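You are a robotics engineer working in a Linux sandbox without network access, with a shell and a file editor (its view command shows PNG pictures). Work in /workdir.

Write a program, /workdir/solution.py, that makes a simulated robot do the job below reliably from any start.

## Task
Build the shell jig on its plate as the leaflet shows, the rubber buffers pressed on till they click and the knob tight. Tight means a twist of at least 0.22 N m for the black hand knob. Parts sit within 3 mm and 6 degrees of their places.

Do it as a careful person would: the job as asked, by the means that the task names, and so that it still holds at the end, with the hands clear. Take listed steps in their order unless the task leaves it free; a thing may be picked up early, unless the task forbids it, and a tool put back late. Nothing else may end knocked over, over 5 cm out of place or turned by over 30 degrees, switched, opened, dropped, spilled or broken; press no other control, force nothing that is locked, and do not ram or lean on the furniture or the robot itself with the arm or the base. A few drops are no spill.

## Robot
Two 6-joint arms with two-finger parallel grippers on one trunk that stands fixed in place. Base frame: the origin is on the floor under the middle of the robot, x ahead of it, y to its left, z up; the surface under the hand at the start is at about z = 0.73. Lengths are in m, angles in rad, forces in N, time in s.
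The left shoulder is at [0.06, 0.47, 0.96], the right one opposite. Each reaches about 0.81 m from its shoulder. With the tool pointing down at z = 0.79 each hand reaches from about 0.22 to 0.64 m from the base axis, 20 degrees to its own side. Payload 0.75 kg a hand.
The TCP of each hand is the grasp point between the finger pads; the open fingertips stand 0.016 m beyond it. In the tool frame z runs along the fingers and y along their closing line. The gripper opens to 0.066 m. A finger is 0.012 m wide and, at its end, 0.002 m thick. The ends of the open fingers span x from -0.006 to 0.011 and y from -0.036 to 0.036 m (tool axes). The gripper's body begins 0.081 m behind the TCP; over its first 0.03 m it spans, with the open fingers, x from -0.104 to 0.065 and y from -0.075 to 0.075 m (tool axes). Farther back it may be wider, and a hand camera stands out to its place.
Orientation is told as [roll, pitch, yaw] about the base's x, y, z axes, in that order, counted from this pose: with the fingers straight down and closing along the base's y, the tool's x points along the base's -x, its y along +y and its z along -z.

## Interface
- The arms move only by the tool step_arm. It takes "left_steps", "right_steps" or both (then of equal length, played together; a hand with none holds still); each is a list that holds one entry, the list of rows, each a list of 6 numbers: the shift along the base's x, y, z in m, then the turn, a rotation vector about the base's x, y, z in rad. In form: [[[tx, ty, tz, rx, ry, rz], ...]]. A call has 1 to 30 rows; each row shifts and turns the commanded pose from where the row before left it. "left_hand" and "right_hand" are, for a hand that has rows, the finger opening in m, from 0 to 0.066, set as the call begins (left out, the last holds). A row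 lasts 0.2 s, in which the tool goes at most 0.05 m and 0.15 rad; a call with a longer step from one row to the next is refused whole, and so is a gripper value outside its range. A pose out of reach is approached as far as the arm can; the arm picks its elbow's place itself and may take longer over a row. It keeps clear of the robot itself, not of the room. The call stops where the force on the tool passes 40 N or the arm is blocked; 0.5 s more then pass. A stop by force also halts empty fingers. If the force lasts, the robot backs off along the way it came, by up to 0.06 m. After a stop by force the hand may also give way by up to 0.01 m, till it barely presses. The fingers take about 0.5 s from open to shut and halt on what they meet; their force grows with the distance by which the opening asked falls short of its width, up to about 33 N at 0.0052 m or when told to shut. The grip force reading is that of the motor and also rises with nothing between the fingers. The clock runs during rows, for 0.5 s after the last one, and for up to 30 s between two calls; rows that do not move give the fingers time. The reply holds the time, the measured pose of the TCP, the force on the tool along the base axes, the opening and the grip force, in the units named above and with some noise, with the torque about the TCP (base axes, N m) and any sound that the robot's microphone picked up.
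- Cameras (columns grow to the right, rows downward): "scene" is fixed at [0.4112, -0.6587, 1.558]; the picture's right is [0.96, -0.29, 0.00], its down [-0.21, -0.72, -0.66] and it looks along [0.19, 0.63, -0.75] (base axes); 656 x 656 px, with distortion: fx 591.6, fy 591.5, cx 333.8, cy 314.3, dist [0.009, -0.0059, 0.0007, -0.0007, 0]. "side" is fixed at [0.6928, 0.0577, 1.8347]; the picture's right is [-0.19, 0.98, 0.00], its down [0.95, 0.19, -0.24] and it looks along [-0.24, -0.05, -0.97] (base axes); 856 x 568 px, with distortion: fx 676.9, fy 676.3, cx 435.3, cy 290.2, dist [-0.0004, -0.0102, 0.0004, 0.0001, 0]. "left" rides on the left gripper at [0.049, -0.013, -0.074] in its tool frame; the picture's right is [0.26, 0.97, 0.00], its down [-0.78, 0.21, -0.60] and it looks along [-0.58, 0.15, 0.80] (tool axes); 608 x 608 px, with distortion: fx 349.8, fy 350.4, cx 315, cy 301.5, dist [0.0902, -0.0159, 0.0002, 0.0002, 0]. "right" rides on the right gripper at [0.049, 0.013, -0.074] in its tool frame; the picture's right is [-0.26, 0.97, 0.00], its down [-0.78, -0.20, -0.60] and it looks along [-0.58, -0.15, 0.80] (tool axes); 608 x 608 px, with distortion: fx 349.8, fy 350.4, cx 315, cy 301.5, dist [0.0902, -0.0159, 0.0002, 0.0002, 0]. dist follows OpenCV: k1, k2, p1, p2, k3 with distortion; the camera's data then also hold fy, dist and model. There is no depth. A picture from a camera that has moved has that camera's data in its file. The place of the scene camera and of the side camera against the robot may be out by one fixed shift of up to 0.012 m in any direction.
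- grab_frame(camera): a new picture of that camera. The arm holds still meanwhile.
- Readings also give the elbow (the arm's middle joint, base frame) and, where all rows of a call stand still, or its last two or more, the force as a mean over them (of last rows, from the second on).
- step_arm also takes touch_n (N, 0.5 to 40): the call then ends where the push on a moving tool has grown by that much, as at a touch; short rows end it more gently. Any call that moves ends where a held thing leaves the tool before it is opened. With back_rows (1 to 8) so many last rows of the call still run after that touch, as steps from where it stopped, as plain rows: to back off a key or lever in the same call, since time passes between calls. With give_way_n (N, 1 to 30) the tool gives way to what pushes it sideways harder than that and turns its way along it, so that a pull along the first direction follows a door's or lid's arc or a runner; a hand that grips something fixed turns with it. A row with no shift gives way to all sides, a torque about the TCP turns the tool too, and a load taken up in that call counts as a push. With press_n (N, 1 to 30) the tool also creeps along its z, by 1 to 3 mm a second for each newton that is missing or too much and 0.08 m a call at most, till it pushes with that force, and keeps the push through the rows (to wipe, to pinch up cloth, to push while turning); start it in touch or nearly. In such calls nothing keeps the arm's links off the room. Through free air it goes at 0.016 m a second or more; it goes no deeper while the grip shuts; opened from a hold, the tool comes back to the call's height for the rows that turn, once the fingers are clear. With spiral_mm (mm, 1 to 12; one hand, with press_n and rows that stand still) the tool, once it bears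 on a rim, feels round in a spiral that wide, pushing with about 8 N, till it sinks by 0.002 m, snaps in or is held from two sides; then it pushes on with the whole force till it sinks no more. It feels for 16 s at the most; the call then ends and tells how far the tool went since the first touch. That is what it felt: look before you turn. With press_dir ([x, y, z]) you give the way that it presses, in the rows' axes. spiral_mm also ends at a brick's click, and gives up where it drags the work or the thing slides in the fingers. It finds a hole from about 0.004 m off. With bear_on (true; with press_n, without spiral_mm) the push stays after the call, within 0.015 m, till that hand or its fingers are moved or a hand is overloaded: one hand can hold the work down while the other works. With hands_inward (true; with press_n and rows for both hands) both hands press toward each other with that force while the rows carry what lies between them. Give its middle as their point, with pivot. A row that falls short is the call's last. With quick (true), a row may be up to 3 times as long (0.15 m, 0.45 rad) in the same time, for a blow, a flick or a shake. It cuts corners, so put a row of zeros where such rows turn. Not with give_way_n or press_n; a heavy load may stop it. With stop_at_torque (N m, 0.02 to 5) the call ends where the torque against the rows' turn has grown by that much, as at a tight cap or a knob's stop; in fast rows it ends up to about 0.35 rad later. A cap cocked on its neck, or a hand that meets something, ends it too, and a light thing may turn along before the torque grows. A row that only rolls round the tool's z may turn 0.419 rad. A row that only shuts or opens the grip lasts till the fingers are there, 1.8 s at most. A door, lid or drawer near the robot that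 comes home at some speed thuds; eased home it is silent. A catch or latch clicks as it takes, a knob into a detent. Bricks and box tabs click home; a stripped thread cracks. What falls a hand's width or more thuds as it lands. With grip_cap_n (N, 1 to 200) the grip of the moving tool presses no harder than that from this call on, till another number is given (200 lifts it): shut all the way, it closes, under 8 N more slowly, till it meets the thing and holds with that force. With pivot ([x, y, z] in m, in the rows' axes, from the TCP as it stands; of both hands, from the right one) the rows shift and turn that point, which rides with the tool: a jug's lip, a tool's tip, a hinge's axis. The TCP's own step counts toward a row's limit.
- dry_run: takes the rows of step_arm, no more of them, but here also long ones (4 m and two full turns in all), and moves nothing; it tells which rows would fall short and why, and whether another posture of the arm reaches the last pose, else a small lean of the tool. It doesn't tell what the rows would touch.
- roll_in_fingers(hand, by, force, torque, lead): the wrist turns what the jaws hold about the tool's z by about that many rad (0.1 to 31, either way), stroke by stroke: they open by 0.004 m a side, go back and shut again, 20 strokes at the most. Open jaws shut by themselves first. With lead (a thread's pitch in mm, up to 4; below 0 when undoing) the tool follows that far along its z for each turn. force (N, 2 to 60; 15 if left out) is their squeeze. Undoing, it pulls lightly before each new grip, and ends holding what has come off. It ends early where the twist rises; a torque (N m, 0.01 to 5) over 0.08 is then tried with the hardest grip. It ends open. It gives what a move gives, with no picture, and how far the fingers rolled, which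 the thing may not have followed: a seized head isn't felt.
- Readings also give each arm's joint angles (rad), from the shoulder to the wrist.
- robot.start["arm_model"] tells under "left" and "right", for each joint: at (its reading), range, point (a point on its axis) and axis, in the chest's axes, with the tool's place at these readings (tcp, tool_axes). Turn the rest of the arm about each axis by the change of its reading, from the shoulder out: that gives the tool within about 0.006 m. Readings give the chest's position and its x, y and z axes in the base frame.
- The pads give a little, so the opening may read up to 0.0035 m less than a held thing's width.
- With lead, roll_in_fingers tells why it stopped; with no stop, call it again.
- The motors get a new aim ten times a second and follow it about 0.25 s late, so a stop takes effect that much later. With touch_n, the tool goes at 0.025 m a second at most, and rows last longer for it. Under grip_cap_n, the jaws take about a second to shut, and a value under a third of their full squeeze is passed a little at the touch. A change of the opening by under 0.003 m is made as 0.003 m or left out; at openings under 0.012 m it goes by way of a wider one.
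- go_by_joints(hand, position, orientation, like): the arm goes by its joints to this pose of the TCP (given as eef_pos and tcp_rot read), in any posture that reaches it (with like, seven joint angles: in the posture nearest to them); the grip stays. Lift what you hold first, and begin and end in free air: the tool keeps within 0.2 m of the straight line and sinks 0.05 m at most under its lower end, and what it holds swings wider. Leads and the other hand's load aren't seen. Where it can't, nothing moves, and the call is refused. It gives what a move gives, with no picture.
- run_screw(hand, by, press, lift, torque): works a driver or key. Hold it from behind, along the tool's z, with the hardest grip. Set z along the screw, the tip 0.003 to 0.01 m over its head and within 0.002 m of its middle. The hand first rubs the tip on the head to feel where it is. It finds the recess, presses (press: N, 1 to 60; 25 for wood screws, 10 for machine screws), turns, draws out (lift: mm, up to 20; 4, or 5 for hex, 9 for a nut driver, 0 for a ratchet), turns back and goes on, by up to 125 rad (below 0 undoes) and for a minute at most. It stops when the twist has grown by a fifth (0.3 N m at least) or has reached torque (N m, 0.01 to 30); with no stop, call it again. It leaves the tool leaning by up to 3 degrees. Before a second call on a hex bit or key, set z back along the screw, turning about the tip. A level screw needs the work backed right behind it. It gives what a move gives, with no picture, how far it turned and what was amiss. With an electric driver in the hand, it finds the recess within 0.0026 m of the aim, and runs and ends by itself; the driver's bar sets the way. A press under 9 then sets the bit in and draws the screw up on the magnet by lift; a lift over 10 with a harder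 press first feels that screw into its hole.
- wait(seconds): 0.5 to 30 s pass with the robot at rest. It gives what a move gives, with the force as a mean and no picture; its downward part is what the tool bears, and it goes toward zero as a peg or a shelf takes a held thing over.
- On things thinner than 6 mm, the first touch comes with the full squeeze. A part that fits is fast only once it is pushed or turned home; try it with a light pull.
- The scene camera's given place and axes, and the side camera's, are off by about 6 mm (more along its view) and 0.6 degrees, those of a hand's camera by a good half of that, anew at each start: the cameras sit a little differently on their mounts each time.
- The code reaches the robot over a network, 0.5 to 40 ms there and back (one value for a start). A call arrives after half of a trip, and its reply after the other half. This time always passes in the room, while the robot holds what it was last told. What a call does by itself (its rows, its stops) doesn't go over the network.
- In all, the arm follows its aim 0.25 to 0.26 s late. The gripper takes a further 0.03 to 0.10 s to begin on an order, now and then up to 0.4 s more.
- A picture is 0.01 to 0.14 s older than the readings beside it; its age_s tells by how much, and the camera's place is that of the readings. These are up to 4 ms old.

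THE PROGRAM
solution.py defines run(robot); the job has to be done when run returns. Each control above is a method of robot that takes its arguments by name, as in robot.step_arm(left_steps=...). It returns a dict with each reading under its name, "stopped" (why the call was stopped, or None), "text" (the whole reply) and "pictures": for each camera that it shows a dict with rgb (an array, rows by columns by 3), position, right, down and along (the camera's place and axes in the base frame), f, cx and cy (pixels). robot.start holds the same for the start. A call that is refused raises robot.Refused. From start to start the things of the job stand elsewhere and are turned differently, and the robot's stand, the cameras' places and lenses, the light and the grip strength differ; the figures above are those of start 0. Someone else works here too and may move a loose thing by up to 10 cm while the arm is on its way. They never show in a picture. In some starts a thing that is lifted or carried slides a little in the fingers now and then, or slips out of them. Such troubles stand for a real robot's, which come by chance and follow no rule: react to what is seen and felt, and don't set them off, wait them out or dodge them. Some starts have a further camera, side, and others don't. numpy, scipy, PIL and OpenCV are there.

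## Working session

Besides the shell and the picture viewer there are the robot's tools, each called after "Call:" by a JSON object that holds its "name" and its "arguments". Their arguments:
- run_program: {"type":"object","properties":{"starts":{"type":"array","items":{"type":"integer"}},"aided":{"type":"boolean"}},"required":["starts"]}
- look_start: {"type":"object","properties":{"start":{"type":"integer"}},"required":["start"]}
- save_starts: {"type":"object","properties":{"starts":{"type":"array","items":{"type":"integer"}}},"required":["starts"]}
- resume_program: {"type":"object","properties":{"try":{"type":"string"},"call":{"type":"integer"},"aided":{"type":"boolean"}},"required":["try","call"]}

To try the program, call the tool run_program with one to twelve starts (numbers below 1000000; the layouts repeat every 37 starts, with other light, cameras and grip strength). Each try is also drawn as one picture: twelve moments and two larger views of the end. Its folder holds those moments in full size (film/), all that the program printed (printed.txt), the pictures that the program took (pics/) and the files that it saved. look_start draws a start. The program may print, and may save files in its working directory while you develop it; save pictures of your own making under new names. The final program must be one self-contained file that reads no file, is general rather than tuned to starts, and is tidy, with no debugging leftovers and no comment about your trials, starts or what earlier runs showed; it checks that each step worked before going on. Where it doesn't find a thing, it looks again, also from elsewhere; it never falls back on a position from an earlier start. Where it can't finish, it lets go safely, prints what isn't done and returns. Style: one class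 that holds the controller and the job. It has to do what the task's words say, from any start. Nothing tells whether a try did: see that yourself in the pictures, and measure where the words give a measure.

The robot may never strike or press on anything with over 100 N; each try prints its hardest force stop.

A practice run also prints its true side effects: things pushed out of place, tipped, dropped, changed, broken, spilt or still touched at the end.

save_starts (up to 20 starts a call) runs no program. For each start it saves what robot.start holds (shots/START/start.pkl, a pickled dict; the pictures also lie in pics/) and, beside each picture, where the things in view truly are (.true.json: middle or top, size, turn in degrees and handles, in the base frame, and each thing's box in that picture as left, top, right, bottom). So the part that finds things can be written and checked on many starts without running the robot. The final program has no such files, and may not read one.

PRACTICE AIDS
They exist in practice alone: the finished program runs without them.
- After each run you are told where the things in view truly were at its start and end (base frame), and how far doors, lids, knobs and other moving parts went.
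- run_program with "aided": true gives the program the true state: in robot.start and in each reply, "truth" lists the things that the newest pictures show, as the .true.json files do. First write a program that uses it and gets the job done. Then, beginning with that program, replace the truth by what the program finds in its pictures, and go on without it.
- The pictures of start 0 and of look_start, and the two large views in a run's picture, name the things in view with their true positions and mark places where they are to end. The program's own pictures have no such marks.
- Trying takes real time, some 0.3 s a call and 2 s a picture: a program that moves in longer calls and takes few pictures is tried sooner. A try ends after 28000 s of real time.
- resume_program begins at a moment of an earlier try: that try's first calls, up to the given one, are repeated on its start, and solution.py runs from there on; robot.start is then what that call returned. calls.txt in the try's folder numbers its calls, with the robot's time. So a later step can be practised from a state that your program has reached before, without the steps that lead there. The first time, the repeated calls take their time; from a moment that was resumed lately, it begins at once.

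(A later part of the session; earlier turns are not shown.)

Call:
{"name": "run_program", "arguments": {"starts": [185,187,190,195,198,202], "aided": true}}

```text
start 185: the program ran to its end; ended at 1438 s after 272 calls; force stops 0; side effects: none; picture: runs/033_start185/film.png
truly, at the start (base frame, m): long rib middle [0.51, 0.418, 0.812], turned 0.0 degrees; long rib middle [0.51, 0.375, 0.812], turned 0.0 degrees; low cross rib middle [0.51, 0.332, 0.8], turned 0.0 degrees; tall cross rib middle [0.51, 0.289, 0.809], turned 0.0 degrees; low cross rib middle [0.51, 0.246, 0.8], turned 0.0 degrees; stop post middle [0.359, -0.191, 0.762], turned -10.0 degrees; heel pin middle [0.369, -0.122, 0.761], turned -128.0 degrees; brass sleeve middle [0.445, -0.306, 0.751], turned 33.0 degrees; clamp strap middle [0.369, -0.006, 0.748], turned 98.0 degrees; rubber buffer middle [0.521, -0.394, 0.74], turned 179.0 degrees; rubber buffer middle [0.356, -0.341, 0.75], turned -5.0 degrees; rubber buffer middle [0.401, -0.386, 0.74], turned 180.0 degrees; rubber buffer middle [0.554, -0.294, 0.75], turned 164.0 degrees; rubber buffer middle [0.4, -0.274, 0.75], turned 18.0 degrees; rubber buffer middle [0.596, -0.305, 0.752], turned -67.0 degrees; black hand knob middle [0.571, -0.218, 0.754], turned 136.0 degrees
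truly, at the end (base frame, m): long rib middle [0.496, 0.03, 0.817], turned -90.0 degrees; long rib middle [0.544, 0.03, 0.817], turned -90.0 degrees; low cross rib middle [0.51, 0.332, 0.8], turned 0.0 degrees; tall cross rib middle [0.52, 0.03, 0.825], turned 0.0 degrees; low cross rib middle [0.971, 0.184, 0.789], turned 12.0 degrees; stop post middle [0.359, -0.191, 0.762], turned -10.0 degrees; heel pin middle [0.369, -0.122, 0.761], turned -128.0 degrees; brass sleeve middle [0.445, -0.306, 0.751], turned 33.0 degrees; clamp strap middle [0.37, -0.006, 0.748], turned 98.0 degrees; rubber buffer middle [0.521, -0.394, 0.74], turned 179.0 degrees; rubber buffer middle [0.356, -0.341, 0.75], turned -5.0 degrees; rubber buffer middle [0.401, -0.386, 0.74], turned 180.0 degrees; rubber buffer middle [0.554, -0.294, 0.75], turned 164.0 degrees; rubber buffer middle [0.4, -0.274, 0.75], turned 18.0 degrees; rubber buffer middle [0.595, -0.304, 0.751], turned -67.0 degrees; black hand knob middle [0.571, -0.218, 0.754], turned 136.0 degrees
Trouble: test drop
Trouble: the low rib is not to be found
Trouble: the low rib is not to be found
EXC KeyboardInterrupt('time cap')
real 2410 s, of it robot 1287 s, calls 272, pictures 83, sim 1438 s MB 362

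start 187: the program ran to its end; ended at 1438 s after 277 calls; force stops 0; side effects: none; picture: runs/033_start187/film.png
truly, at the start (base frame, m): long rib middle [0.51, 0.468, 0.812], turned 0.0 degrees; long rib middle [0.51, 0.425, 0.812], turned 0.0 degrees; low cross rib middle [0.51, 0.382, 0.8], turned 0.0 degrees; tall cross rib middle [0.51, 0.339, 0.809], turned 0.0 degrees; low cross rib middle [0.51, 0.296, 0.8], turned 0.0 degrees; stop post middle [0.642, -0.335, 0.75], turned -169.0 degrees; heel pin middle [0.398, -0.13, 0.761], turned 144.0 degrees; brass sleeve middle [0.382, -0.003, 0.751], turned -132.0 degrees; clamp strap middle [0.375, -0.288, 0.748], turned 98.0 degrees; rubber buffer middle [0.452, -0.168, 0.75], turned -112.0 degrees; rubber buffer middle [0.654, 0.081, 0.75], turned -112.0 degrees; rubber buffer middle [0.524, -0.211, 0.75], turned 12.0 degrees; rubber buffer middle [0.347, -0.057, 0.75], turned 13.0 degrees; rubber buffer middle [0.383, -0.096, 0.75], turned -91.0 degrees; rubber buffer middle [0.582, -0.228, 0.75], turned 45.0 degrees; black hand knob middle [0.531, -0.299, 0.754], turned 18.0 degrees
truly, at the end (base frame, m): long rib middle [0.496, 0.08, 0.817], turned -90.0 degrees; long rib middle [0.544, 0.08, 0.817], turned 90.0 degrees; low cross rib middle [0.51, 0.382, 0.8], turned 0.0 degrees; tall cross rib middle [0.52, 0.079, 0.824], turned 0.0 degrees; low cross rib middle [0.968, 0.147, 0.789], turned 1.0 degrees; stop post middle [0.642, -0.335, 0.75], turned -169.0 degrees; heel pin middle [0.398, -0.13, 0.761], turned 144.0 degrees; brass sleeve middle [0.382, -0.003, 0.751], turned -132.0 degrees; clamp strap middle [0.375, -0.288, 0.748], turned 98.0 degrees; rubber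 buffer middle [0.452, -0.168, 0.75], turned -112.0 degrees; rubber buffer middle [0.654, 0.081, 0.75], turned -112.0 degrees; rubber buffer middle [0.524, -0.211, 0.75], turned 12.0 degrees; rubber buffer middle [0.347, -0.057, 0.75], turned 12.0 degrees; rubber buffer middle [0.383, -0.096, 0.75], turned -91.0 degrees; rubber buffer middle [0.582, -0.228, 0.75], turned 45.0 degrees; black hand knob middle [0.531, -0.299, 0.754], turned 18.0 degrees
Trouble: test drop
Trouble: test drop
Trouble: the low rib is not to be found
EXC KeyboardInterrupt('time cap')
real 2408 s, of it robot 1269 s, calls 277, pictures 88, sim 1438 s MB 365

start 190: the program ran to its end; ended at 622 s after 205 calls; force stops 0; side effects: none; picture: runs/033_start190/film.png
truly, at the start (base frame, m): long rib middle [0.46, 0.418, 0.812], turned 0.0 degrees; long rib middle [0.46, 0.375, 0.812], turned 0.0 degrees; low cross rib middle [0.46, 0.332, 0.8], turned 0.0 degrees; tall cross rib middle [0.46, 0.289, 0.809], turned 0.0 degrees; low cross rib middle [0.46, 0.246, 0.8], turned 0.0 degrees; stop post middle [0.596, -0.112, 0.762], turned 95.0 degrees; heel pin middle [0.497, -0.305, 0.761], turned 165.0 degrees; brass sleeve middle [0.321, -0.137, 0.751], turned -10.0 degrees; clamp strap middle [0.317, -0.292, 0.748], turned 95.0 degrees; rubber buffer middle [0.407, -0.243, 0.75], turned 136.0 degrees; rubber buffer middle [0.582, -0.2, 0.75], turned -130.0 degrees; rubber buffer middle [0.369, -0.373, 0.75], turned 175.0 degrees; rubber buffer middle [0.492, -0.258, 0.75], turned 6.0 degrees; rubber buffer middle [0.332, -0.186, 0.75], turned -103.0 degrees; rubber buffer middle [0.494, -0.371, 0.75], turned 124.0 degrees; black hand knob middle [0.458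, -0.215, 0.754], turned 87.0 degrees
truly, at the end (base frame, m): long rib middle [0.446, 0.03, 0.817], turned -90.0 degrees; long rib middle [0.494, 0.03, 0.817], turned 90.0 degrees; low cross rib middle [0.471, 0.092, 0.815], turned -180.0 degrees; tall cross rib middle [0.47, 0.03, 0.824], turned -180.0 degrees; low cross rib middle [0.47, -0.032, 0.815], turned -179.0 degrees; stop post middle [0.596, -0.112, 0.762], turned 95.0 degrees; heel pin middle [0.497, -0.305, 0.761], turned 165.0 degrees; brass sleeve middle [0.321, -0.137, 0.751], turned -10.0 degrees; clamp strap middle [0.317, -0.291, 0.748], turned 95.0 degrees; rubber buffer middle [0.407, -0.243, 0.75], turned 136.0 degrees; rubber buffer middle [0.582, -0.2, 0.75], turned -130.0 degrees; rubber buffer middle [0.369, -0.373, 0.75], turned 175.0 degrees; rubber buffer middle [0.492, -0.258, 0.75], turned 6.0 degrees; rubber buffer middle [0.332, -0.186, 0.75], turned -102.0 degrees; rubber buffer middle [0.494, -0.371, 0.75], turned 124.0 degrees; black hand knob middle [0.458, -0.215, 0.754], turned 87.0 degrees
Trouble: test drop
Trouble: test drop
real 1245 s, of it robot 784 s, calls 205, pictures 35, sim 622 s MB 350

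start 195: the program ran to its end; ended at 531 s after 125 calls; force stops 0; side effects: none; picture: runs/033_start195/film.png
truly, at the start (base frame, m): long rib middle [0.41, 0.468, 0.812], turned 0.0 degrees; long rib middle [0.41, 0.425, 0.812], turned 0.0 degrees; low cross rib middle [0.41, 0.382, 0.8], turned 0.0 degrees; tall cross rib middle [0.41, 0.339, 0.809], turned 0.0 degrees; low cross rib middle [0.41, 0.296, 0.8], turned 0.0 degrees; stop post middle [0.37, -0.368, 0.74], turned -160.0 degrees; heel pin middle [0.497, -0.29, 0.761], turned -166.0 degrees; brass sleeve middle [0.295, 0.007, 0.751], turned 88.0 degrees; clamp strap middle [0.258, -0.121, 0.748], turned 62.0 degrees; rubber buffer middle [0.416, -0.338, 0.738], turned 140.0 degrees; rubber buffer middle [0.307, -0.348, 0.74], turned 178.0 degrees; rubber buffer middle [0.37, -0.254, 0.75], turned 116.0 degrees; rubber buffer middle [0.283, -0.269, 0.75], turned -4.0 degrees; rubber buffer middle [0.269, -0.218, 0.75], turned 105.0 degrees; rubber buffer middle [0.327, -0.163, 0.75], turned 49.0 degrees; black hand knob middle [0.319, -0.221, 0.754], turned 87.0 degrees
truly, at the end (base frame, m): long rib middle [0.396, 0.08, 0.817], turned -90.0 degrees; long rib middle [0.444, 0.08, 0.817], turned -90.0 degrees; low cross rib middle [0.41, 0.382, 0.8], turned 0.0 degrees; tall cross rib middle [0.628, 0.3, 0.798], turned -179.0 degrees; low cross rib middle [0.41, 0.296, 0.8], turned 0.0 degrees; stop post middle [0.37, -0.368, 0.74], turned -160.0 degrees; heel pin middle [0.497, -0.29, 0.761], turned -166.0 degrees; brass sleeve middle [0.295, 0.007, 0.751], turned 88.0 degrees; clamp strap middle [0.258, -0.121, 0.748], turned 62.0 degrees; rubber buffer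 middle [0.416, -0.338, 0.738], turned 140.0 degrees; rubber buffer middle [0.307, -0.348, 0.74], turned 178.0 degrees; rubber buffer middle [0.37, -0.254, 0.75], turned 116.0 degrees; rubber buffer middle [0.283, -0.269, 0.75], turned -4.0 degrees; rubber buffer middle [0.269, -0.218, 0.75], turned 105.0 degrees; rubber buffer middle [0.327, -0.163, 0.75], turned 49.0 degrees; black hand knob middle [0.319, -0.221, 0.754], turned 87.0 degrees
Trouble: test drop
Trouble: there is no way to get at the tall rib
Trouble: there is no way to get at the tall rib
Trouble: there is no way to get at the tall rib
Trouble: there is no way to get at the tall rib
EXC RuntimeError('there is no way to get at the tall rib')
real 1057 s, of it robot 512 s, calls 125, pictures 34, sim 531 s MB 377

start 198: the program ran to its end; ended at 498 s after 137 calls; force stops 0; side effects: none; picture: runs/033_start198/film.png
truly, at the start (base frame, m): long rib middle [0.51, 0.418, 0.812], turned 0.0 degrees; long rib middle [0.51, 0.375, 0.812], turned 0.0 degrees; low cross rib middle [0.51, 0.332, 0.8], turned 0.0 degrees; tall cross rib middle [0.51, 0.289, 0.809], turned 0.0 degrees; low cross rib middle [0.51, 0.246, 0.8], turned 0.0 degrees; stop post middle [0.521, -0.36, 0.762], turned -14.0 degrees; heel pin middle [0.497, -0.248, 0.761], turned 87.0 degrees; brass sleeve middle [0.391, 0.029, 0.751], turned -176.0 degrees; clamp strap middle [0.453, -0.379, 0.747], turned -46.0 degrees; rubber buffer middle [0.57, -0.277, 0.75], turned -149.0 degrees; rubber buffer middle [0.504, -0.202, 0.75], turned -170.0 degrees; rubber buffer middle [0.358, -0.336, 0.75], turned -47.0 degrees; rubber buffer middle [0.523, -0.301, 0.75], turned 164.0 degrees; rubber buffer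 middle [0.372, -0.177, 0.75], turned 13.0 degrees; rubber buffer middle [0.487, -0.304, 0.75], turned -84.0 degrees; black hand knob middle [0.35, -0.124, 0.754], turned -129.0 degrees
truly, at the end (base frame, m): long rib middle [0.496, 0.03, 0.817], turned -90.0 degrees; long rib middle [0.544, 0.03, 0.817], turned -90.0 degrees; low cross rib middle [0.51, 0.332, 0.8], turned 0.0 degrees; tall cross rib middle [0.519, 0.031, 0.825], turned 0.0 degrees; low cross rib middle [0.563, 0.161, 0.808], turned -46.0 degrees; stop post middle [0.521, -0.36, 0.762], turned -14.0 degrees; heel pin middle [0.497, -0.248, 0.761], turned 87.0 degrees; brass sleeve middle [0.391, 0.029, 0.751], turned -176.0 degrees; clamp strap middle [0.453, -0.379, 0.747], turned -46.0 degrees; rubber buffer middle [0.57, -0.277, 0.75], turned -149.0 degrees; rubber buffer middle [0.504, -0.202, 0.75], turned -170.0 degrees; rubber buffer middle [0.358, -0.336, 0.75], turned -47.0 degrees; rubber buffer middle [0.523, -0.301, 0.75], turned 164.0 degrees; rubber buffer middle [0.372, -0.177, 0.75], turned 13.0 degrees; rubber buffer middle [0.487, -0.304, 0.75], turned -84.0 degrees; black hand knob middle [0.35, -0.124, 0.754], turned -129.0 degrees
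Trouble: test drop
Trouble: there is no way to get at the low rib
Trouble: there is no way to get at the low rib
Trouble: there is no way to get at the low rib
Trouble: there is no way to get at the low rib
EXC RuntimeError('there is no way to get at the low rib')
real 977 s, of it robot 539 s, calls 137, pictures 27, sim 498 s MB 359

start 202: the program ran to its end; ended at 336 s after 87 calls; force stops 0; side effects: none; picture: runs/033_start202/film.png
truly, at the start (base frame, m): long rib middle [0.46, 0.518, 0.812], turned 0.0 degrees; long rib middle [0.46, 0.475, 0.812], turned 0.0 degrees; low cross rib middle [0.46, 0.432, 0.8], turned 0.0 degrees; tall cross rib middle [0.46, 0.389, 0.809], turned 0.0 degrees; low cross rib middle [0.46, 0.346, 0.8], turned 0.0 degrees; stop post middle [0.312, 0.035, 0.762], turned 133.0 degrees; heel pin middle [0.525, -0.159, 0.761], turned -37.0 degrees; brass sleeve middle [0.323, 0.083, 0.751], turned 131.0 degrees; clamp strap middle [0.401, -0.262, 0.748], turned 53.0 degrees; rubber buffer middle [0.302, -0.24, 0.75], turned -159.0 degrees; rubber buffer middle [0.454, -0.191, 0.75], turned -36.0 degrees; rubber buffer middle [0.298, -0.164, 0.75], turned 167.0 degrees; rubber buffer middle [0.559, -0.294, 0.74], turned 2.0 degrees; rubber buffer middle [0.488, -0.236, 0.75], turned 78.0 degrees; rubber buffer middle [0.297, -0.094, 0.75], turned -9.0 degrees; black hand knob middle [0.311, -0.035, 0.754], turned -132.0 degrees
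truly, at the end (base frame, m): long rib middle [0.819, 0.455, 0.736], turned 141.0 degrees; long rib middle [0.494, 0.13, 0.817], turned -90.0 degrees; low cross rib middle [0.459, 0.432, 0.8], turned 0.0 degrees; tall cross rib middle [0.46, 0.389, 0.809], turned 0.0 degrees; low cross rib middle [0.46, 0.346, 0.8], turned 0.0 degrees; stop post middle [0.312, 0.035, 0.762], turned 133.0 degrees; heel pin middle [0.525, -0.159, 0.761], turned -37.0 degrees; brass sleeve middle [0.323, 0.083, 0.751], turned 131.0 degrees; clamp strap middle [0.401, -0.262, 0.748], turned 53.0 degrees; rubber buffer middle [0.302, -0.24, 0.75], turned -159.0 degrees; rubber buffer middle [0.454, -0.191, 0.75], turned -36.0 degrees; rubber buffer middle [0.298, -0.164, 0.75], turned 167.0 degrees; rubber buffer middle [0.559, -0.294, 0.74], turned 2.0 degrees; rubber buffer middle [0.488, -0.236, 0.75], turned 78.0 degrees; rubber buffer middle [0.297, -0.094, 0.75], turned -9.0 degrees; black hand knob middle [0.311, -0.035, 0.754], turned -132.0 degrees
Trouble: test drop
Trouble: there is no way to get at the long rib
Trouble: there is no way to get at the long rib
Trouble: there is no way to get at the long rib
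Trouble: there is no way to get at the long rib
EXC RuntimeError('there is no way to get at the long rib')
real 597 s, of it robot 323 s, calls 87, pictures 22, sim 336 s MB 355
```

```bash
cd /workdir; for s in 185 187 190 195 198 202; do echo "=== $s"; grep -A1 -E '\*\*\*|!!!|PLAN|SOUND' runs/033_start$s/log.txt | grep -E '\*\*\*|!!!|PLAN|SOUND|take|put' | cut -c1-200 | sed -n '/TEST DROP/,$p' | head -24; done
```

```text
=== 185
[109 631s] *** TEST DROP 20 35 low rib [37.1 73.8 263.9] tilt 3
[109 631s] !!! TROUBLE test drop ['fill', 'fill', 'bring', 'insert', 'put', 'hover', 'hover', 'travel', 'drive']
[175 1445s] !!! TROUBLE the low rib is not to be found ['fill', 'fill', 'bring', 'choose', 'find', 'find_rib']
[257 2256s] !!! TROUBLE the low rib is not to be found ['fill', 'fill', 'bring', 'choose', 'find', 'find_rib']
    r=find0(rib); b.p('*** FOUND',b.desc(rib),'normal',rib.T[:3,1].round(2),'crown',rib.T[:3,2].round(2),b.tr(rib)); b.checkpoint('f%d'%b.robot.n); return r
=== 187
[68 391s] *** TEST DROP 14 27 tall rib [19.8 181.1 258.8] tilt 0
[68 391s] !!! TROUBLE test drop ['fill', 'fill', 'bring', 'insert', 'put', 'hover', 'hover', 'travel', 'drive']
[117 1006s] *** FOUND tall rib [19.8 182.5 67.2] tilt 1 normal [ 0.   -1.   -0.01] crown [-0.   -0.01  1.  ] TRUE [20.0 182.0 67.0] tilt 0
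[117 1033s] PLAN 15s tall rib [19.8 182.5 67.2] tilt 1 
     take left cost 3.6 pad [-6.0 0.0 116.0] rel 25 lean 25 skew 1 cam under open 24 q [-0.51  0.46  1.64  0.39  0.64 -0.83] 
[146 1177s] PLAN 6s low rib [-10.0 216.0 58.6] tilt 0 
     take left cost 5.7 pad [42.0 0.0 36.0] rel 50 lean 50 skew 0 cam over open 24 q [-0.66  0.51  2.31  2.29  0.59  0.24] 
[156 1214s] *** TEST DROP 20 30 low rib [31.4 45.9 260.1] tilt 3
[156 1214s] !!! TROUBLE test drop ['fill', 'fill', 'bring', 'insert', 'put', 'hover', 'hover', 'travel', 'drive']
[225 1902s] !!! TROUBLE the low rib is not to be found ['fill', 'fill', 'bring', 'choose', 'find', 'find_rib']
    r=find0(rib); b.p('*** FOUND',b.desc(rib),'normal',rib.T[:3,1].round(2),'crown',rib.T[:3,2].round(2),b.tr(rib)); b.checkpoint('f%d'%b.robot.n); return r
=== 190
[98 604s] *** TEST DROP 15 33 low rib [21.8 129.8 258.8] tilt 2
[98 604s] !!! TROUBLE test drop ['fill', 'fill', 'bring', 'insert', 'put', 'hover', 'hover', 'travel', 'drive']
[109 660s] *** FOUND low rib [24.5 130.6 72.8] tilt 0 normal [ 0.01 -1.   -0.  ] crown [-0. -0.  1.] TRUE [24.0 131.0 73.0] tilt 0
[109 766s] PLAN 95s low rib [24.5 130.6 72.8] tilt 0 
     take left cost 1.2 pad [0.0 0.0 68.0] rel 0 lean 0 skew 0 cam under open 24 q [-0.64  0.76  1.15  0.04  1.2  -0.59] 
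[126 852s] PLAN 17s low rib [-7.0 388.0 58.1] tilt 0 
     take left cost 4.2 pad [42.0 0.0 36.0] rel 30 lean 30 skew 0 cam over open 24 q [-0.12  0.94  1.07  0.    1.62 -0.05] 
[155 1016s] PLAN 13s low rib [-10.0 302.0 58.6] tilt 0 
     take left cost 4.1 pad [42.0 0.0 36.0] rel 25 lean 25 skew 0 cam over open 24 q [-0.27  0.92  1.08 -0.06  1.53 -0.2 ] 
[166 1061s] *** TEST DROP 31 36 low rib [13.5 96.4 232.0] tilt 4
[166 1061s] !!! TROUBLE test drop ['fill', 'fill', 'bring', 'insert', 'put', 'hover', 'hover', 'travel', 'drive']
[178 1127s] *** FOUND low rib [1.9 148.6 45.1] tilt 45 normal [ 0.   -0.71 -0.7 ] crown [ 0.   -0.7   0.71] TRUE [2.0 148.0 45.0] tilt 45
[178 1133s] PLAN 2s low rib [1.9 148.6 45.1] tilt 45 
     take left cost 7.7 pad [-42.0 0.0 44.0] rel 35 lean 55 skew -45 cam over open 24 q [-1.05  0.84  1.55  1.01  1.25  1.85] 
=== 195
[70 426s] *** TEST DROP 12 28 tall rib [12.1 214.9 260.7] tilt 0
[70 426s] !!! TROUBLE test drop ['fill', 'fill', 'bring', 'insert', 'put', 'hover', 'hover', 'travel', 'drive']
[111 972s] *** FOUND tall rib [208.9 219.7 57.0] tilt 136 normal [-0.02  1.    0.  ] crown [ 0.7   0.01 -0.71] TRUE [208.0 220.0 56.0] tilt 135
[111 982s] !!! TROUBLE there is no way to get at the tall rib ['fill', 'fill', 'bring', 'carry', 'next_move', 'next_move']
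[115 997s] *** FOUND tall rib [208.6 219.5 57.5] tilt 136 normal [-0.02  1.    0.  ] crown [ 0.69  0.01 -0.72] TRUE [208.0 220.0 56.0] tilt 135
[115 1004s] !!! TROUBLE there is no way to get at the tall rib ['fill', 'fill', 'bring', 'carry', 'next_move', 'next_move']
[119 1016s] *** FOUND tall rib [208.5 219.7 58.2] tilt 136 normal [-0.02  1.    0.  ] crown [ 0.69  0.02 -0.72] TRUE [208.0 220.0 56.0] tilt 135
[119 1027s] !!! TROUBLE there is no way to get at the tall rib ['fill', 'fill', 'bring', 'carry', 'next_move', 'next_move']
[123 1039s] *** FOUND tall rib [208.3 219.7 59.0] tilt 136 normal [-0.02  1.    0.  ] crown [ 0.69  0.01 -0.72] TRUE [208.0 220.0 56.0] tilt 135
[123 1050s] !!! TROUBLE there is no way to get at the tall rib ['fill', 'fill', 'bring', 'carry', 'next_move', 'next_move']
    t=time.time(); r=super().next_move(part,goals); s.p('PLAN %.0fs'%(time.time()-t),s.desc(part),'\n     take',showh(r[0],s),'\n     put ',showh(r[2],s),'at',mm(apply(inverse(s.board.T),r[2].T[:3,3])
=== 198
[102 620s] *** TEST DROP 19 34 low rib [35.0 84.4 266.6] tilt 4
[102 620s] !!! TROUBLE test drop ['fill', 'fill', 'bring', 'insert', 'put', 'hover', 'hover', 'travel', 'drive']
[123 833s] *** FOUND low rib [-4.2 4.9 70.3] tilt 18 normal [-0.06  1.    0.06] crown [ 0.3  -0.04  0.95] TRUE [43.0 131.0 66.0] tilt 39
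[123 846s] !!! TROUBLE there is no way to get at the low rib ['fill', 'fill', 'bring', 'carry', 'next_move', 'next_move']
[127 885s] *** FOUND low rib [-4.6 1.4 70.8] tilt 16 normal [-0.02  0.99  0.11] crown [ 0.27 -0.1   0.96] TRUE [43.0 131.0 66.0] tilt 39
[127 893s] !!! TROUBLE there is no way to get at the low rib ['fill', 'fill', 'bring', 'carry', 'next_move', 'next_move']
[131 921s] *** FOUND low rib [-4.5 0.4 71.1] tilt 16 normal [-0.01  0.99  0.11] crown [ 0.26 -0.1   0.96] TRUE [43.0 131.0 66.0] tilt 39
[131 930s] !!! TROUBLE there is no way to get at the low rib ['fill', 'fill', 'bring', 'carry', 'next_move', 'next_move']
[135 961s] *** FOUND low rib [-4.3 -0.3 71.4] tilt 17 normal [-0.    0.99  0.11] crown [ 0.27 -0.1   0.96] TRUE [43.0 131.0 66.0] tilt 39
[135 967s] !!! TROUBLE there is no way to get at the low rib ['fill', 'fill', 'bring', 'carry', 'next_move', 'next_move']
    t=time.time(); r=super().next_move(part,goals); s.p('PLAN %.0fs'%(time.time()-t),s.desc(part),'\n     take',showh(r[0],s),'\n     put ',showh(r[2],s),'at',mm(apply(inverse(s.board.T),r[2].T[:3,3])
=== 202
[29 167s] *** TEST DROP 33 37 long rib [23.1 -1.5 187.5] tilt 1
[33 191s] PLAN 5s long rib [-10.0 388.0 70.3] tilt 0 
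     take left cost 1.8 pad [-18.0 0.0 84.0] rel 0 lean 0 skew 0 cam under open 24 q [ 0.13  0.3   1.92 -0.01  0.9   0.13] 
[43 227s] *** TEST DROP 15 39 long rib [26.2 298.6 270.5] tilt 0
[43 227s] !!! TROUBLE test drop ['fill', 'fill', 'bring', 'insert', 'put', 'hover', 'hover', 'travel', 'drive']
[72 488s] *** FOUND long rib [350.2 323.7 -5.2] tilt 90 normal [ 0.  0. -1.] crown [-0.62 -0.79 -0.  ] TRUE [349.0 325.0 -6.0] tilt 90
[72 498s] !!! TROUBLE there is no way to get at the long rib ['fill', 'fill', 'bring', 'carry', 'next_move', 'next_move']
[77 515s] *** FOUND long rib [349.8 324.5 -6.2] tilt 90 normal [-0.  0. -1.] crown [-0.62 -0.78 -0.  ] TRUE [349.0 325.0 -6.0] tilt 90
[77 523s] !!! TROUBLE there is no way to get at the long rib ['fill', 'fill', 'bring', 'carry', 'next_move', 'next_move']
[81 535s] *** FOUND long rib [349.8 324.3 -6.4] tilt 90 normal [ 0. -0. -1.] crown [-0.62 -0.78 -0.  ] TRUE [349.0 325.0 -6.0] tilt 90
[81 567s] !!! TROUBLE there is no way to get at the long rib ['fill', 'fill', 'bring', 'carry', 'next_move', 'next_move']
[85 581s] *** FOUND long rib [349.7 324.4 -6.6] tilt 90 normal [ 0. -0. -1.] crown [-0.62 -0.78 -0.  ] TRUE [349.0 325.0 -6.0] tilt 90
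[85 588s] !!! TROUBLE there is no way to get at the long rib ['fill', 'fill', 'bring', 'carry', 'next_move', 'next_move']
    t=time.time(); r=super().next_move(part,goals); s.p('PLAN %.0fs'%(time.time()-t),s.desc(part),'\n     take',showh(r[0],s),'\n     put ',showh(r[2],s),'at',mm(apply(inverse(s.board.T),r[2].T[:3,3])
```

View /workdir/runs/033_start198/film.png

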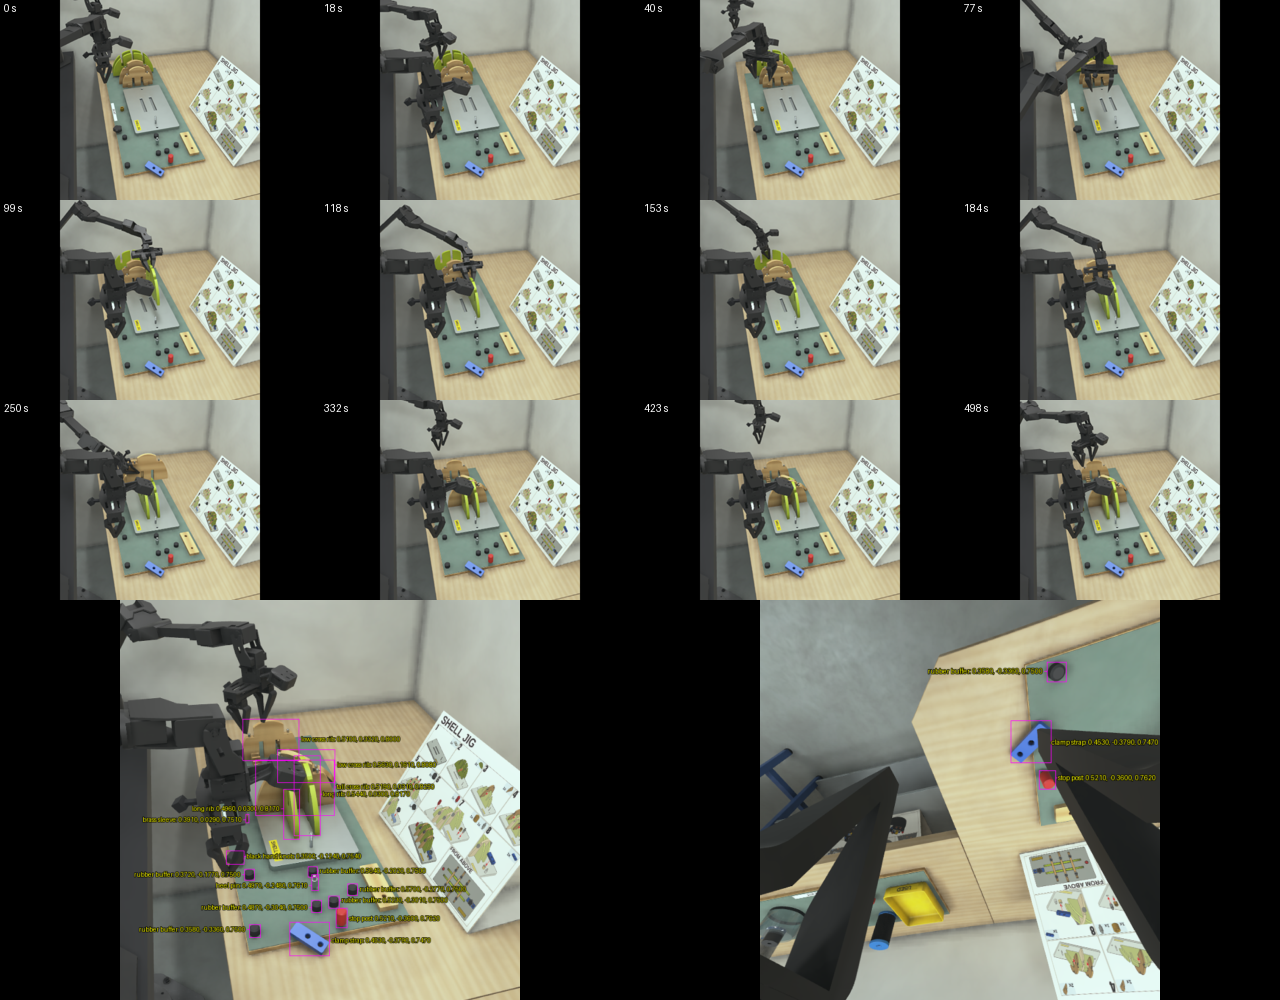

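```bash
cd /workdir && cat src/g2_view.py && sed -n 60,141p src/g1_shapes.py && cat dev.py
```

```text
# ---------------------------------------------------------------- pictures
def make_view(picture):
    """A picture with its camera's pose and lens, and a mask for what the hands hide in it."""
    axes = np.array([picture['right'], picture['down'], picture['along']], float).T
    image = cv2.GaussianBlur(np.asarray(picture['rgb'], np.float32), (0, 0), 0.6)
    return Record(T=pose(Rotation.from_matrix(axes).as_matrix(), picture['position']), image=image,
                  f=np.array([picture['f'], picture.get('fy', picture['f'])]),
                  centre=np.array([picture['cx'], picture['cy']]),
                  dist=np.array(picture.get('dist', np.zeros(5)), float),
                  hidden=np.zeros(image.shape[:2], bool))


def project(view, points):
    """The pixels at which a view shows the points."""
    local = (points - view.T[:3, 3]) @ view.T[:3, :3]
    depth = np.maximum(local[..., 2], 1e-3)
    x, y = local[..., 0] / depth, local[..., 1] / depth
    k1, k2, p1, p2 = view.dist[:4]
    r2 = np.minimum(x * x + y * y, 2.5)
    gain = 1 + k1 * r2 + k2 * r2 * r2
    return np.stack([x * gain + 2 * p1 * x * y + p2 * (r2 + 2 * x * x),
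                     y * gain + 2 * p2 * x * y + p1 * (r2 + 2 * y * y)], -1) * view.f + view.centre


def rays(view, pixels):
    matrix = np.array([[view.f[0], 0, view.centre[0]], [0, view.f[1], view.centre[1]], [0, 0, 1]])
    flat = cv2.undistortPoints(np.asarray(pixels, float).reshape(-1, 1, 2), matrix, view.dist).reshape(-1, 2)
    return unit(np.c_[flat, np.ones(len(flat))] @ view.T[:3, :3].T)


def in_sight(view, pixels):
    height, width = view.hidden.shape
    inside = ((pixels > 3) & (pixels < (width - 4, height - 4))).all(1)
    u, v = np.clip(pixels + 0.5, 0, (width - 1, height - 1)).astype(int).T
    return inside & ~view.hidden[v, u]


def covered(eye, points, bodies):
    """Which of the points lie behind one of the bodies, seen from the eye."""
    result = np.zeros(len(points), bool)
    for body in bodies:
        for frame, solid in body.shape.solids:
            into = inverse(body.T @ frame)
            start = apply(into, points)
            way = apply(into, eye) - start
            far = np.linalg.norm(way, axis=1)
            way = way / far[:, None] + 1e-9
            a, b = (solid.low - start) / way, (solid.high - start) / way
            enter = np.maximum(np.minimum(a, b).max(1), 0.0007)
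            leave = np.minimum(np.maximum(a, b).min(1), far)
            k = np.nonzero((leave > enter) & ~result)[0]
            if len(k):
                t = enter[k, None] + (leave - enter)[k, None] * np.linspace(0.01, 0.99, 24) ** 1.3
                cell = ((start[k, None] + t[..., None] * way[k, None] - solid.low) / solid.size).astype(int)
                cell = np.clip(cell, 0, np.array(solid.grid.shape[::-1]) - 1)
                result[k] = solid.grid[cell[..., 2], cell[..., 1], cell[..., 0]].any(1)
    return result


def visible_edges(view, body, bodies, spacing=3.0):
    """Indices of evenly spread edge points of the body that the view should show."""
    s = body.shape
    eye = apply(inverse(body.T), view.T[:3, 3])
    sight = eye - s.point
    one, two = (s.one * sight).sum(1) > 0, (s.two * sight).sum(1) > 0
    k = np.nonzero((one != two) | (s.sharp & one))[0]
    points = apply(body.T, s.point[k])
    pixels = project(view, points)
    keep = in_sight(view, pixels) & ((points - view.T[:3, 3]) @ view.T[:3, 2] > 0.015)
    k, points, pixels = k[keep], points[keep], pixels[keep]
    onward = project(view, points + (s.tangent[k] * s.length[k, None]) @ body.T[:3, :3].T)
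    count = np.floor(np.cumsum(np.minimum(np.linalg.norm(onward - pixels, axis=1) / spacing, 1)) + 0.5)
    keep = np.diff(count, prepend=0) > 0
    k, points = k[keep], points[keep]
    return k[~covered(view.T[:3, 3], points, bodies)]


def match_edges(view, points, tangents, sigma):
    """For each edge point: how far off (px) the likeliest edge of the picture runs, how that
    changes as the point moves (px per m), and how far the match can be trusted."""
    pixels = project(view, points)
    along = unit(project(view, points + 1e-4 * tangents) - pixels)
    normal = np.c_[-along[:, 1], along[:, 0]]
    reach = int(np.ceil(2.5 * sigma))
    offsets = np.arange(-reach - 1.5, reach + 2)
    lines = []
    for side in (-1.5, 0, 1.5):
        at = (pixels[:, None] + side * along[:, None] + offsets[:, None] * normal[:, None]).astype(np.float32)
        lines.append(cv2.remap(view.image, at[..., 0], at[..., 1], cv2.INTER_LINEAR, borderMode=cv2.BORDER_REPLICATE))
    profile = sum(lines) / 3
    step = np.linalg.norm(np.diff(profile, axis=1), axis=2)
    a, b, c = step[:, :-2], step[:, 1:-1], step[:, 2:]
    slant = np.linalg.norm(lines[2] - lines[0], axis=2)
    slant = (slant[:, 1:-2] + slant[:, 2:-1]) / 6
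    strength = np.maximum(b - 1.5 * slant, 0) * ((b > a) & (b >= c) & (b > 3.5))
    off = np.arange(-reach, reach + 1) + np.clip(0.5 * (a - c) / np.minimum(a - 2 * b + c, -1e-6), -0.5, 0.5)
    weight = (strength / (strength + 8)) ** 2 * np.exp(-0.5 * (off / sigma) ** 2)
    best = np.arange(len(points)), weight.argmax(1)
    off = off[best]
    trust = weight[best] / (weight.sum(1) + 0.1) * in_sight(view, pixels + off[:, None] * normal)
    slope = np.stack([((project(view, points + 1e-5 * e) - pixels) * normal).sum(1) for e in np.eye(3)], 1) / 1e-5
    return off, slope, trust


def edge_points(view, movers, bodies, spacing=3.0):
    picks = [(body, visible_edges(view, body, bodies, spacing)) for body in movers]
    return (np.vstack([apply(body.T, body.shape.point[k]) for body, k in picks]),
            np.vstack([body.shape.tangent[k] @ body.T[:3, :3].T for body, k in picks]))


def as_if_moved(view, motion):
    """The view in which things look as if they had made the motion."""
    return changed(view, T=inverse(motion) @ view.T)


def align(view, movers, bodies, centre, spread, reach, motion=STILL):
    """The motion that lays the movers' edges on the picture's. `spread` is its covariance beforehand,
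    as a twist about `centre`; `reach` is how far (px) edges are sought at first."""
    stiffness = np.linalg.inv(spread)
    coarse = np.geomspace(max(reach, 1.2), 1.2, 2 + int(4 * np.log(max(reach, 1.2))))
    for sigmas in (coarse, (1.2, 0.8, 0.8)):
        points, tangents = edge_points(as_if_moved(view, motion), movers, bodies)
        if len(points) < 8:
            return Record(motion=STILL, spread=spread, score=0.0, count=0)
        for sigma in sigmas:
            off, slope, trust = match_edges(as_if_moved(view, motion), points, tangents, sigma)
            rows = np.c_[np.cross(points - centre, slope), slope]
            weight = trust / ((2.5 * sigma) ** 2 + (slope ** 2).sum(1) * 0.0005 ** 2)
            known = stiffness + rows.T @ (rows * weight[:, None])
            twist = twist_between(motion @ pose(p=centre), pose(p=centre))
            motion = motion @ nudged(STILL, np.linalg.solve(known, rows.T @ (weight * off) - stiffness @ twist), centre)
    return Record(motion=motion, spread=np.linalg.inv(known), score=trust.mean(), count=len(points))


def edge_maps(view):
    """For twelve directions, how near each pixel is to an edge across that direction."""
    smooth = cv2.GaussianBlur(view.image, (0, 0), 1.0)
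    gx, gy = cv2.Sobel(smooth, cv2.CV_32F, 1, 0) / 8, cv2.Sobel(smooth, cv2.CV_32F, 0, 1) / 8
    maps = []
    for cos, sin in np.float32(circle(1, n=24)[:12]):
        across, along = np.linalg.norm(gx * cos + gy * sin, axis=2), np.linalg.norm(gy * cos - gx * sin, axis=2)
        edge = np.maximum(across - 2 * along, 0)
        edge = cv2.dilate(edge / (edge + 4) * ~view.hidden, np.ones((5, 5)))
        maps.append(np.pad(cv2.GaussianBlur(edge, (0, 0), 2.5), 1))
    return np.array(maps)


def edge_directions(view, points, tangents):
    """The pixels of edge points, and which of the twelve edge maps belongs to each."""
    pixels = project(view, points)
    along = project(view, points + 1e-4 * tangents) - pixels
    return pixels, np.round(np.arctan2(along[..., 0], -along[..., 1]) * 12 / np.pi).astype(int) % 12


def nearness(maps, pixels, direction):
    u, v = np.clip(pixels + 1.5, 0, np.array(maps.shape[:0:-1]) - 1).astype(int).transpose(2, 0, 1)
    return maps[direction, v, u]


def search(view, movers, bodies, centre, spread, tries):
    """Like `align`, for a motion that may be large: the likeliest of many are followed up."""
    points, tangents = edge_points(view, movers, bodies, 12 if len(movers) > 1 else 6)
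    if len(points) < 4:
        return Record(motion=STILL, spread=spread, score=0.0, count=0)
    direction = edge_directions(view, points, tangents)[1]
    twists = np.random.default_rng(0).multivariate_normal(np.zeros(6), 1.5 * spread, tries)
    scores = []
    for some in np.array_split(twists, tries // 500):
        moved = (points - centre) @ Rotation.from_rotvec(some[:, :3]).as_matrix().transpose(0, 2, 1)
        scores.append(nearness(view.maps, project(view, moved + centre + some[:, None, 3:]), direction).sum(1))
    fits = [align(view, movers, bodies, centre, spread, 7, nudged(STILL, twists[k], centre))
            for k in np.argsort(-np.concatenate(scores))[:6]]
    return max(fits, key=lambda fit: fit.score ** 2 * fit.count)


def find_again(view, body, bodies, centre, usual, unusual, starts=(STILL,)):
    """The motion of a body within its usual spread, unless one fits clearly better that lies within the
    unusual spread around one of the `starts`. Also tells whether that is so."""
    near = align(view, [body], bodies, centre, usual, 6)
    best, bar = near, max(near.score + 0.04, 0.4)
    for start in starts:
        moved = changed(body, T=start @ body.T)
        around = [moved if other is body else other for other in bodies]
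        far = search(view, [moved], around, apply(start, centre), unusual, 4000)
        if far.score > bar and far.count > 0.5 * near.count:
            best, bar = changed(far, motion=far.motion @ start), far.score
    return best, best is not near



def circle(r, x=0, y=0, n=32):
    a = np.arange(n) * 2 * np.pi / n
    return np.c_[x + r * np.cos(a), y + r * np.sin(a)]


def oblong(x0, x1, y0, y1, r=0):
    if not r:
        return np.array([(x1, y1), (x0, y1), (x0, y0), (x1, y0)], float)
    a = np.linspace(0, np.pi / 2, 6)
    middles = oblong(x0 + r, x1 - r, y0 + r, y1 - r)
    return np.vstack([m + r * np.c_[np.cos(a + k * np.pi / 2), np.sin(a + k * np.pi / 2)]
                      for k, m in enumerate(middles)])


def slab(outline, z0, z1):
    return [ring(outline, z0), ring(outline, z1)]


def lathe(profile, x=0, y=0):
    return [ring(circle(r, x, y), z) for r, z in profile]


def loft_edges(rings, step):
    """Points on the edges of a surface through rings, with tangents and both faces' normals."""
    rings = np.array(rings)
    along = np.roll(rings, -1, axis=1) - rings
    across = np.diff(rings, axis=0)
    faces = unit(np.cross(along[:-1] + along[1:], across))
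    up = np.tile(EZ, (1, rings.shape[1], 1))
    rising = np.sign(across[:, 0, 2]) if len(rings) > 1 else [-1, 1]
    capped = np.concatenate([-up * rising[0], faces, up * rising[-1]])
    start, span, one, two = (np.concatenate([a.reshape(-1, 3), b.reshape(-1, 3)]) for a, b in (
        (rings, rings[:-1]), (along, across), (capped[:-1], faces), (capped[1:], np.roll(faces, 1, axis=1))))
    length = np.linalg.norm(span, axis=1)
    count = np.floor(length / step + 0.9173).astype(int)
    k = np.repeat(np.arange(len(count)), count)
    share = (np.arange(len(k)) - np.repeat(np.cumsum(count) - count, count) + 0.5) / count[k]
    sharp = ((one * two).sum(1) < 0.9) | (len(rings) == 1)
    return start[k] + share[:, None] * span[k], unit(span[k]), one[k], two[k], sharp[k], length[k] / count[k]


def voxels(lofts, size):
    """The solid that the lofts enclose, as a grid that stays a little inside its surface."""
    points = np.vstack([r for rings in lofts for r in rings])
    low, high = points.min(0) - 2 * size, points.max(0) + 2 * size
    nx, ny, nz = np.ceil((high - low) / size).astype(int)
    grid = np.zeros((nz, ny, nx), np.uint8)
    for k in range(nz):
        z = low[2] + (k + 0.5) * size
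        for rings in lofts:
            for a, b in zip(rings, rings[1:]):
                if (a[0, 2] < z) != (b[0, 2] < z):
                    cut = a + (b - a) * (z - a[0, 2]) / (b[0, 2] - a[0, 2])
                    corners = np.round(((cut[:, :2] - low[:2]) / size - 0.5) * 16).astype(np.int32)
                    grid[k] ^= cv2.fillPoly(np.zeros((ny, nx), np.uint8), [corners], 1, shift=4)
        grid[k] = cv2.erode(grid[k], np.ones((3, 3), np.uint8))
    grid[1:-1] &= grid[2:] & grid[:-2]
    return Record(grid=grid > 0, low=low / 1000, high=high / 1000, size=size / 1000)


def thinned(points, size):
    cells = np.round(points / size).astype(np.int64)
    return points[np.unique(cells @ (1 << 40, 1 << 20, 1), return_index=True)[1]]


def shape(*pieces):
    """Edges, solids and skin of a thing. A piece is (lofts, frame, edge step, voxel size or None)."""
    edges, solids, skin = [], [], []
    for lofts, frame, step, size in pieces:
        R = frame[:3, :3]
        for rings in lofts:
            point, tangent, one, two, sharp, length = loft_edges(rings, step)
            edges.append((apply(frame, point / 1000), tangent @ R.T, one @ R.T, two @ R.T, sharp, length / 1000))
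        if size:
            solid = voxels(lofts, size)
            cells = np.argwhere(solid.grid & ~ndimage.binary_erosion(solid.grid))[:, ::-1]
            solids.append((frame, solid))
            skin.append(apply(frame, solid.low + (cells + 0.5) * solid.size))
    point, tangent, one, two, sharp, length = (np.concatenate(c) for c in zip(*edges))
    return Record(point=point, tangent=tangent, one=one, two=two, sharp=sharp, length=length, solids=solids,
                  skin=thinned(np.vstack([point] + skin), 0.0007), outline=thinned(point, 0.003))
import pickle,glob,time,sys
import build
exec(build.core())
from lib0 import save,tile,pk,load,truth
np.set_printoptions(linewidth=200,suppress=True)
def mm(v): return (np.array(v)*1000).round(1)
def readq(r,h): return np.array(r[h+'_joint angles'])[[0,1,3,4,5,6]]*MIRROR[h]
def zoom(v,c,half,n=400,S=None,up=None,only=None):
    "virtual camera from the same eye looking at c; half = half width (m) at c"
    z=unit(c-v.T[:3,3]); u=EZ if up is None else np.array(up,float); x=unit(np.cross(z,u)); y=np.cross(z,x)
    g=(np.arange(n)+0.5-n/2)/(n/2)*half; P=c+g[None,:,None]*x+g[:,None,None]*y
    uv=project(v,P.reshape(-1,3)).reshape(n,n,2).astype(np.float32)
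    im=np.clip(cv2.remap(v.image,uv[...,0],uv[...,1],cv2.INTER_CUBIC),0,255).astype(np.uint8)
    d=np.linalg.norm(c-v.T[:3,3])
    for b in only or S or []:
        k=visible_edges(v,b,S,2); Q=apply(b.T,b.shape.point[k])-v.T[:3,3]
        for q in Q:
            u=np.array([q@x,q@y])/(q@z)*d/half*n/2+n/2-0.5
            if abs(u-n/2).max()<n/2: cv2.circle(im,tuple((u*16).astype(int)),14,(255,0,0),-1,cv2.LINE_AA,4)
    return im
def label(im,t):
    im=np.ascontiguousarray(im); cv2.putText(im,str(t),(3,14),0,0.5,(0,0,255),1); return im
_K={}
def shapes():
    if not _K: _K.update(kit_shapes())
    return _K
def rundir(r): return sorted(glob.glob('/workdir/runs/%03d_*'%r))[0] if isinstance(r,int) else r
def getview(r,n,D=None):
    d=rundir(r); D=D or pk(d+'/dev.pkl'); v=Record(**D['views'][n])
    v.rgb=cv2.imread(d+'/im%03d.jpg'%n)[...,::-1].copy(); v.image=cv2.GaussianBlur(v.rgb.astype(np.float32),(0,0),0.6); v.hidden=np.zeros(v.image.shape[:2],bool)
    if hasattr(v,'hand'): v.hidden=hand_mask(v,v.T@inverse(v.mount),v.gap)
    v.maps=edge_maps(v)
    for b in v.bodies: b.shape=shapes()[b.kind]
    return v
def overlay(v,S=None,sc=1):
    S=S or v.bodies; im=cv2.resize(np.clip(v.image,0,255).astype(np.uint8),None,fx=sc,fy=sc,interpolation=cv2.INTER_CUBIC)
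    for b in S:
        k=visible_edges(v,b,S,4)
        if not len(k): continue
        P=apply(b.T,b.shape.point[k]); off,_,tr=match_edges(v,P,b.shape.tangent[k]@b.T[:3,:3].T,1)
        for u,t in zip(project(v,P),tr): cv2.circle(im,tuple((((u+0.5)*sc-0.5)*16).astype(int)),14,(0,90,255) if t>0.3 else (255,0,0),-1,cv2.LINE_AA,4)
    return label(im[::-1,::-1].copy() if getattr(v,'cam','') in SHOULDER else im,getattr(v,'n',''))
def offline(v):
    b=JigBuilder.__new__(JigBuilder); b.shapes=shapes(); b.bodies=list(v.bodies); b.board=b.bodies[0]; b.chart_ground()
    b.arms=[Record(side=s,held=None,mat_colour=np.array([115.,134,123])) for s in SHOULDER]; b.left,b.right=b.arms; return b
def mock(O):
    class R: start=load(0)
    b=JigBuilder(R); b.lay_out(pose(p=(O[0],O[1],0.742))); b.chart_ground(); return b
def show(h,b):
    T=h.T@h.H; R=T[:3,:3]; pad=mm(apply(h.H,PAD))
    return '%s cost %.1f pad %s lean %.0f skew %.0f cam %s heading %.0f open %.0f q %s'%(h.arm.side,h.cost,pad,np.degrees(np.arccos(-R[2,2])),np.degrees(np.arcsin(R[2,1])),'under' if R[2,0]<=0 else 'over',np.degrees(np.arctan2(-R[1,0],-R[0,0])),h.opening*1000,b.joints(h.arm,T).round(2))
def built(O,n=5):
    b=mock(O); b.bodies=[b.board]
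    for pl in b.places[:n]:
        pl.part=b.body(pl.kind,b.target(pl),fixed=True); pl.part.placed=True; b.bodies.append(pl.part)
    return b
def fromck(d,name):
    b=mock((0.5,0.03))
    class U(pickle.Unpickler):
        def persistent_load(_,k): return b.shapes[k]
    vars(b).update(U(open('/workdir/runs/%s/ck_%s.pkl'%(d,name),'rb')).load()); b.chart_ground(); return b
def loc(b,p): return mm(apply(inverse(b.board.T),middle(p)))
```

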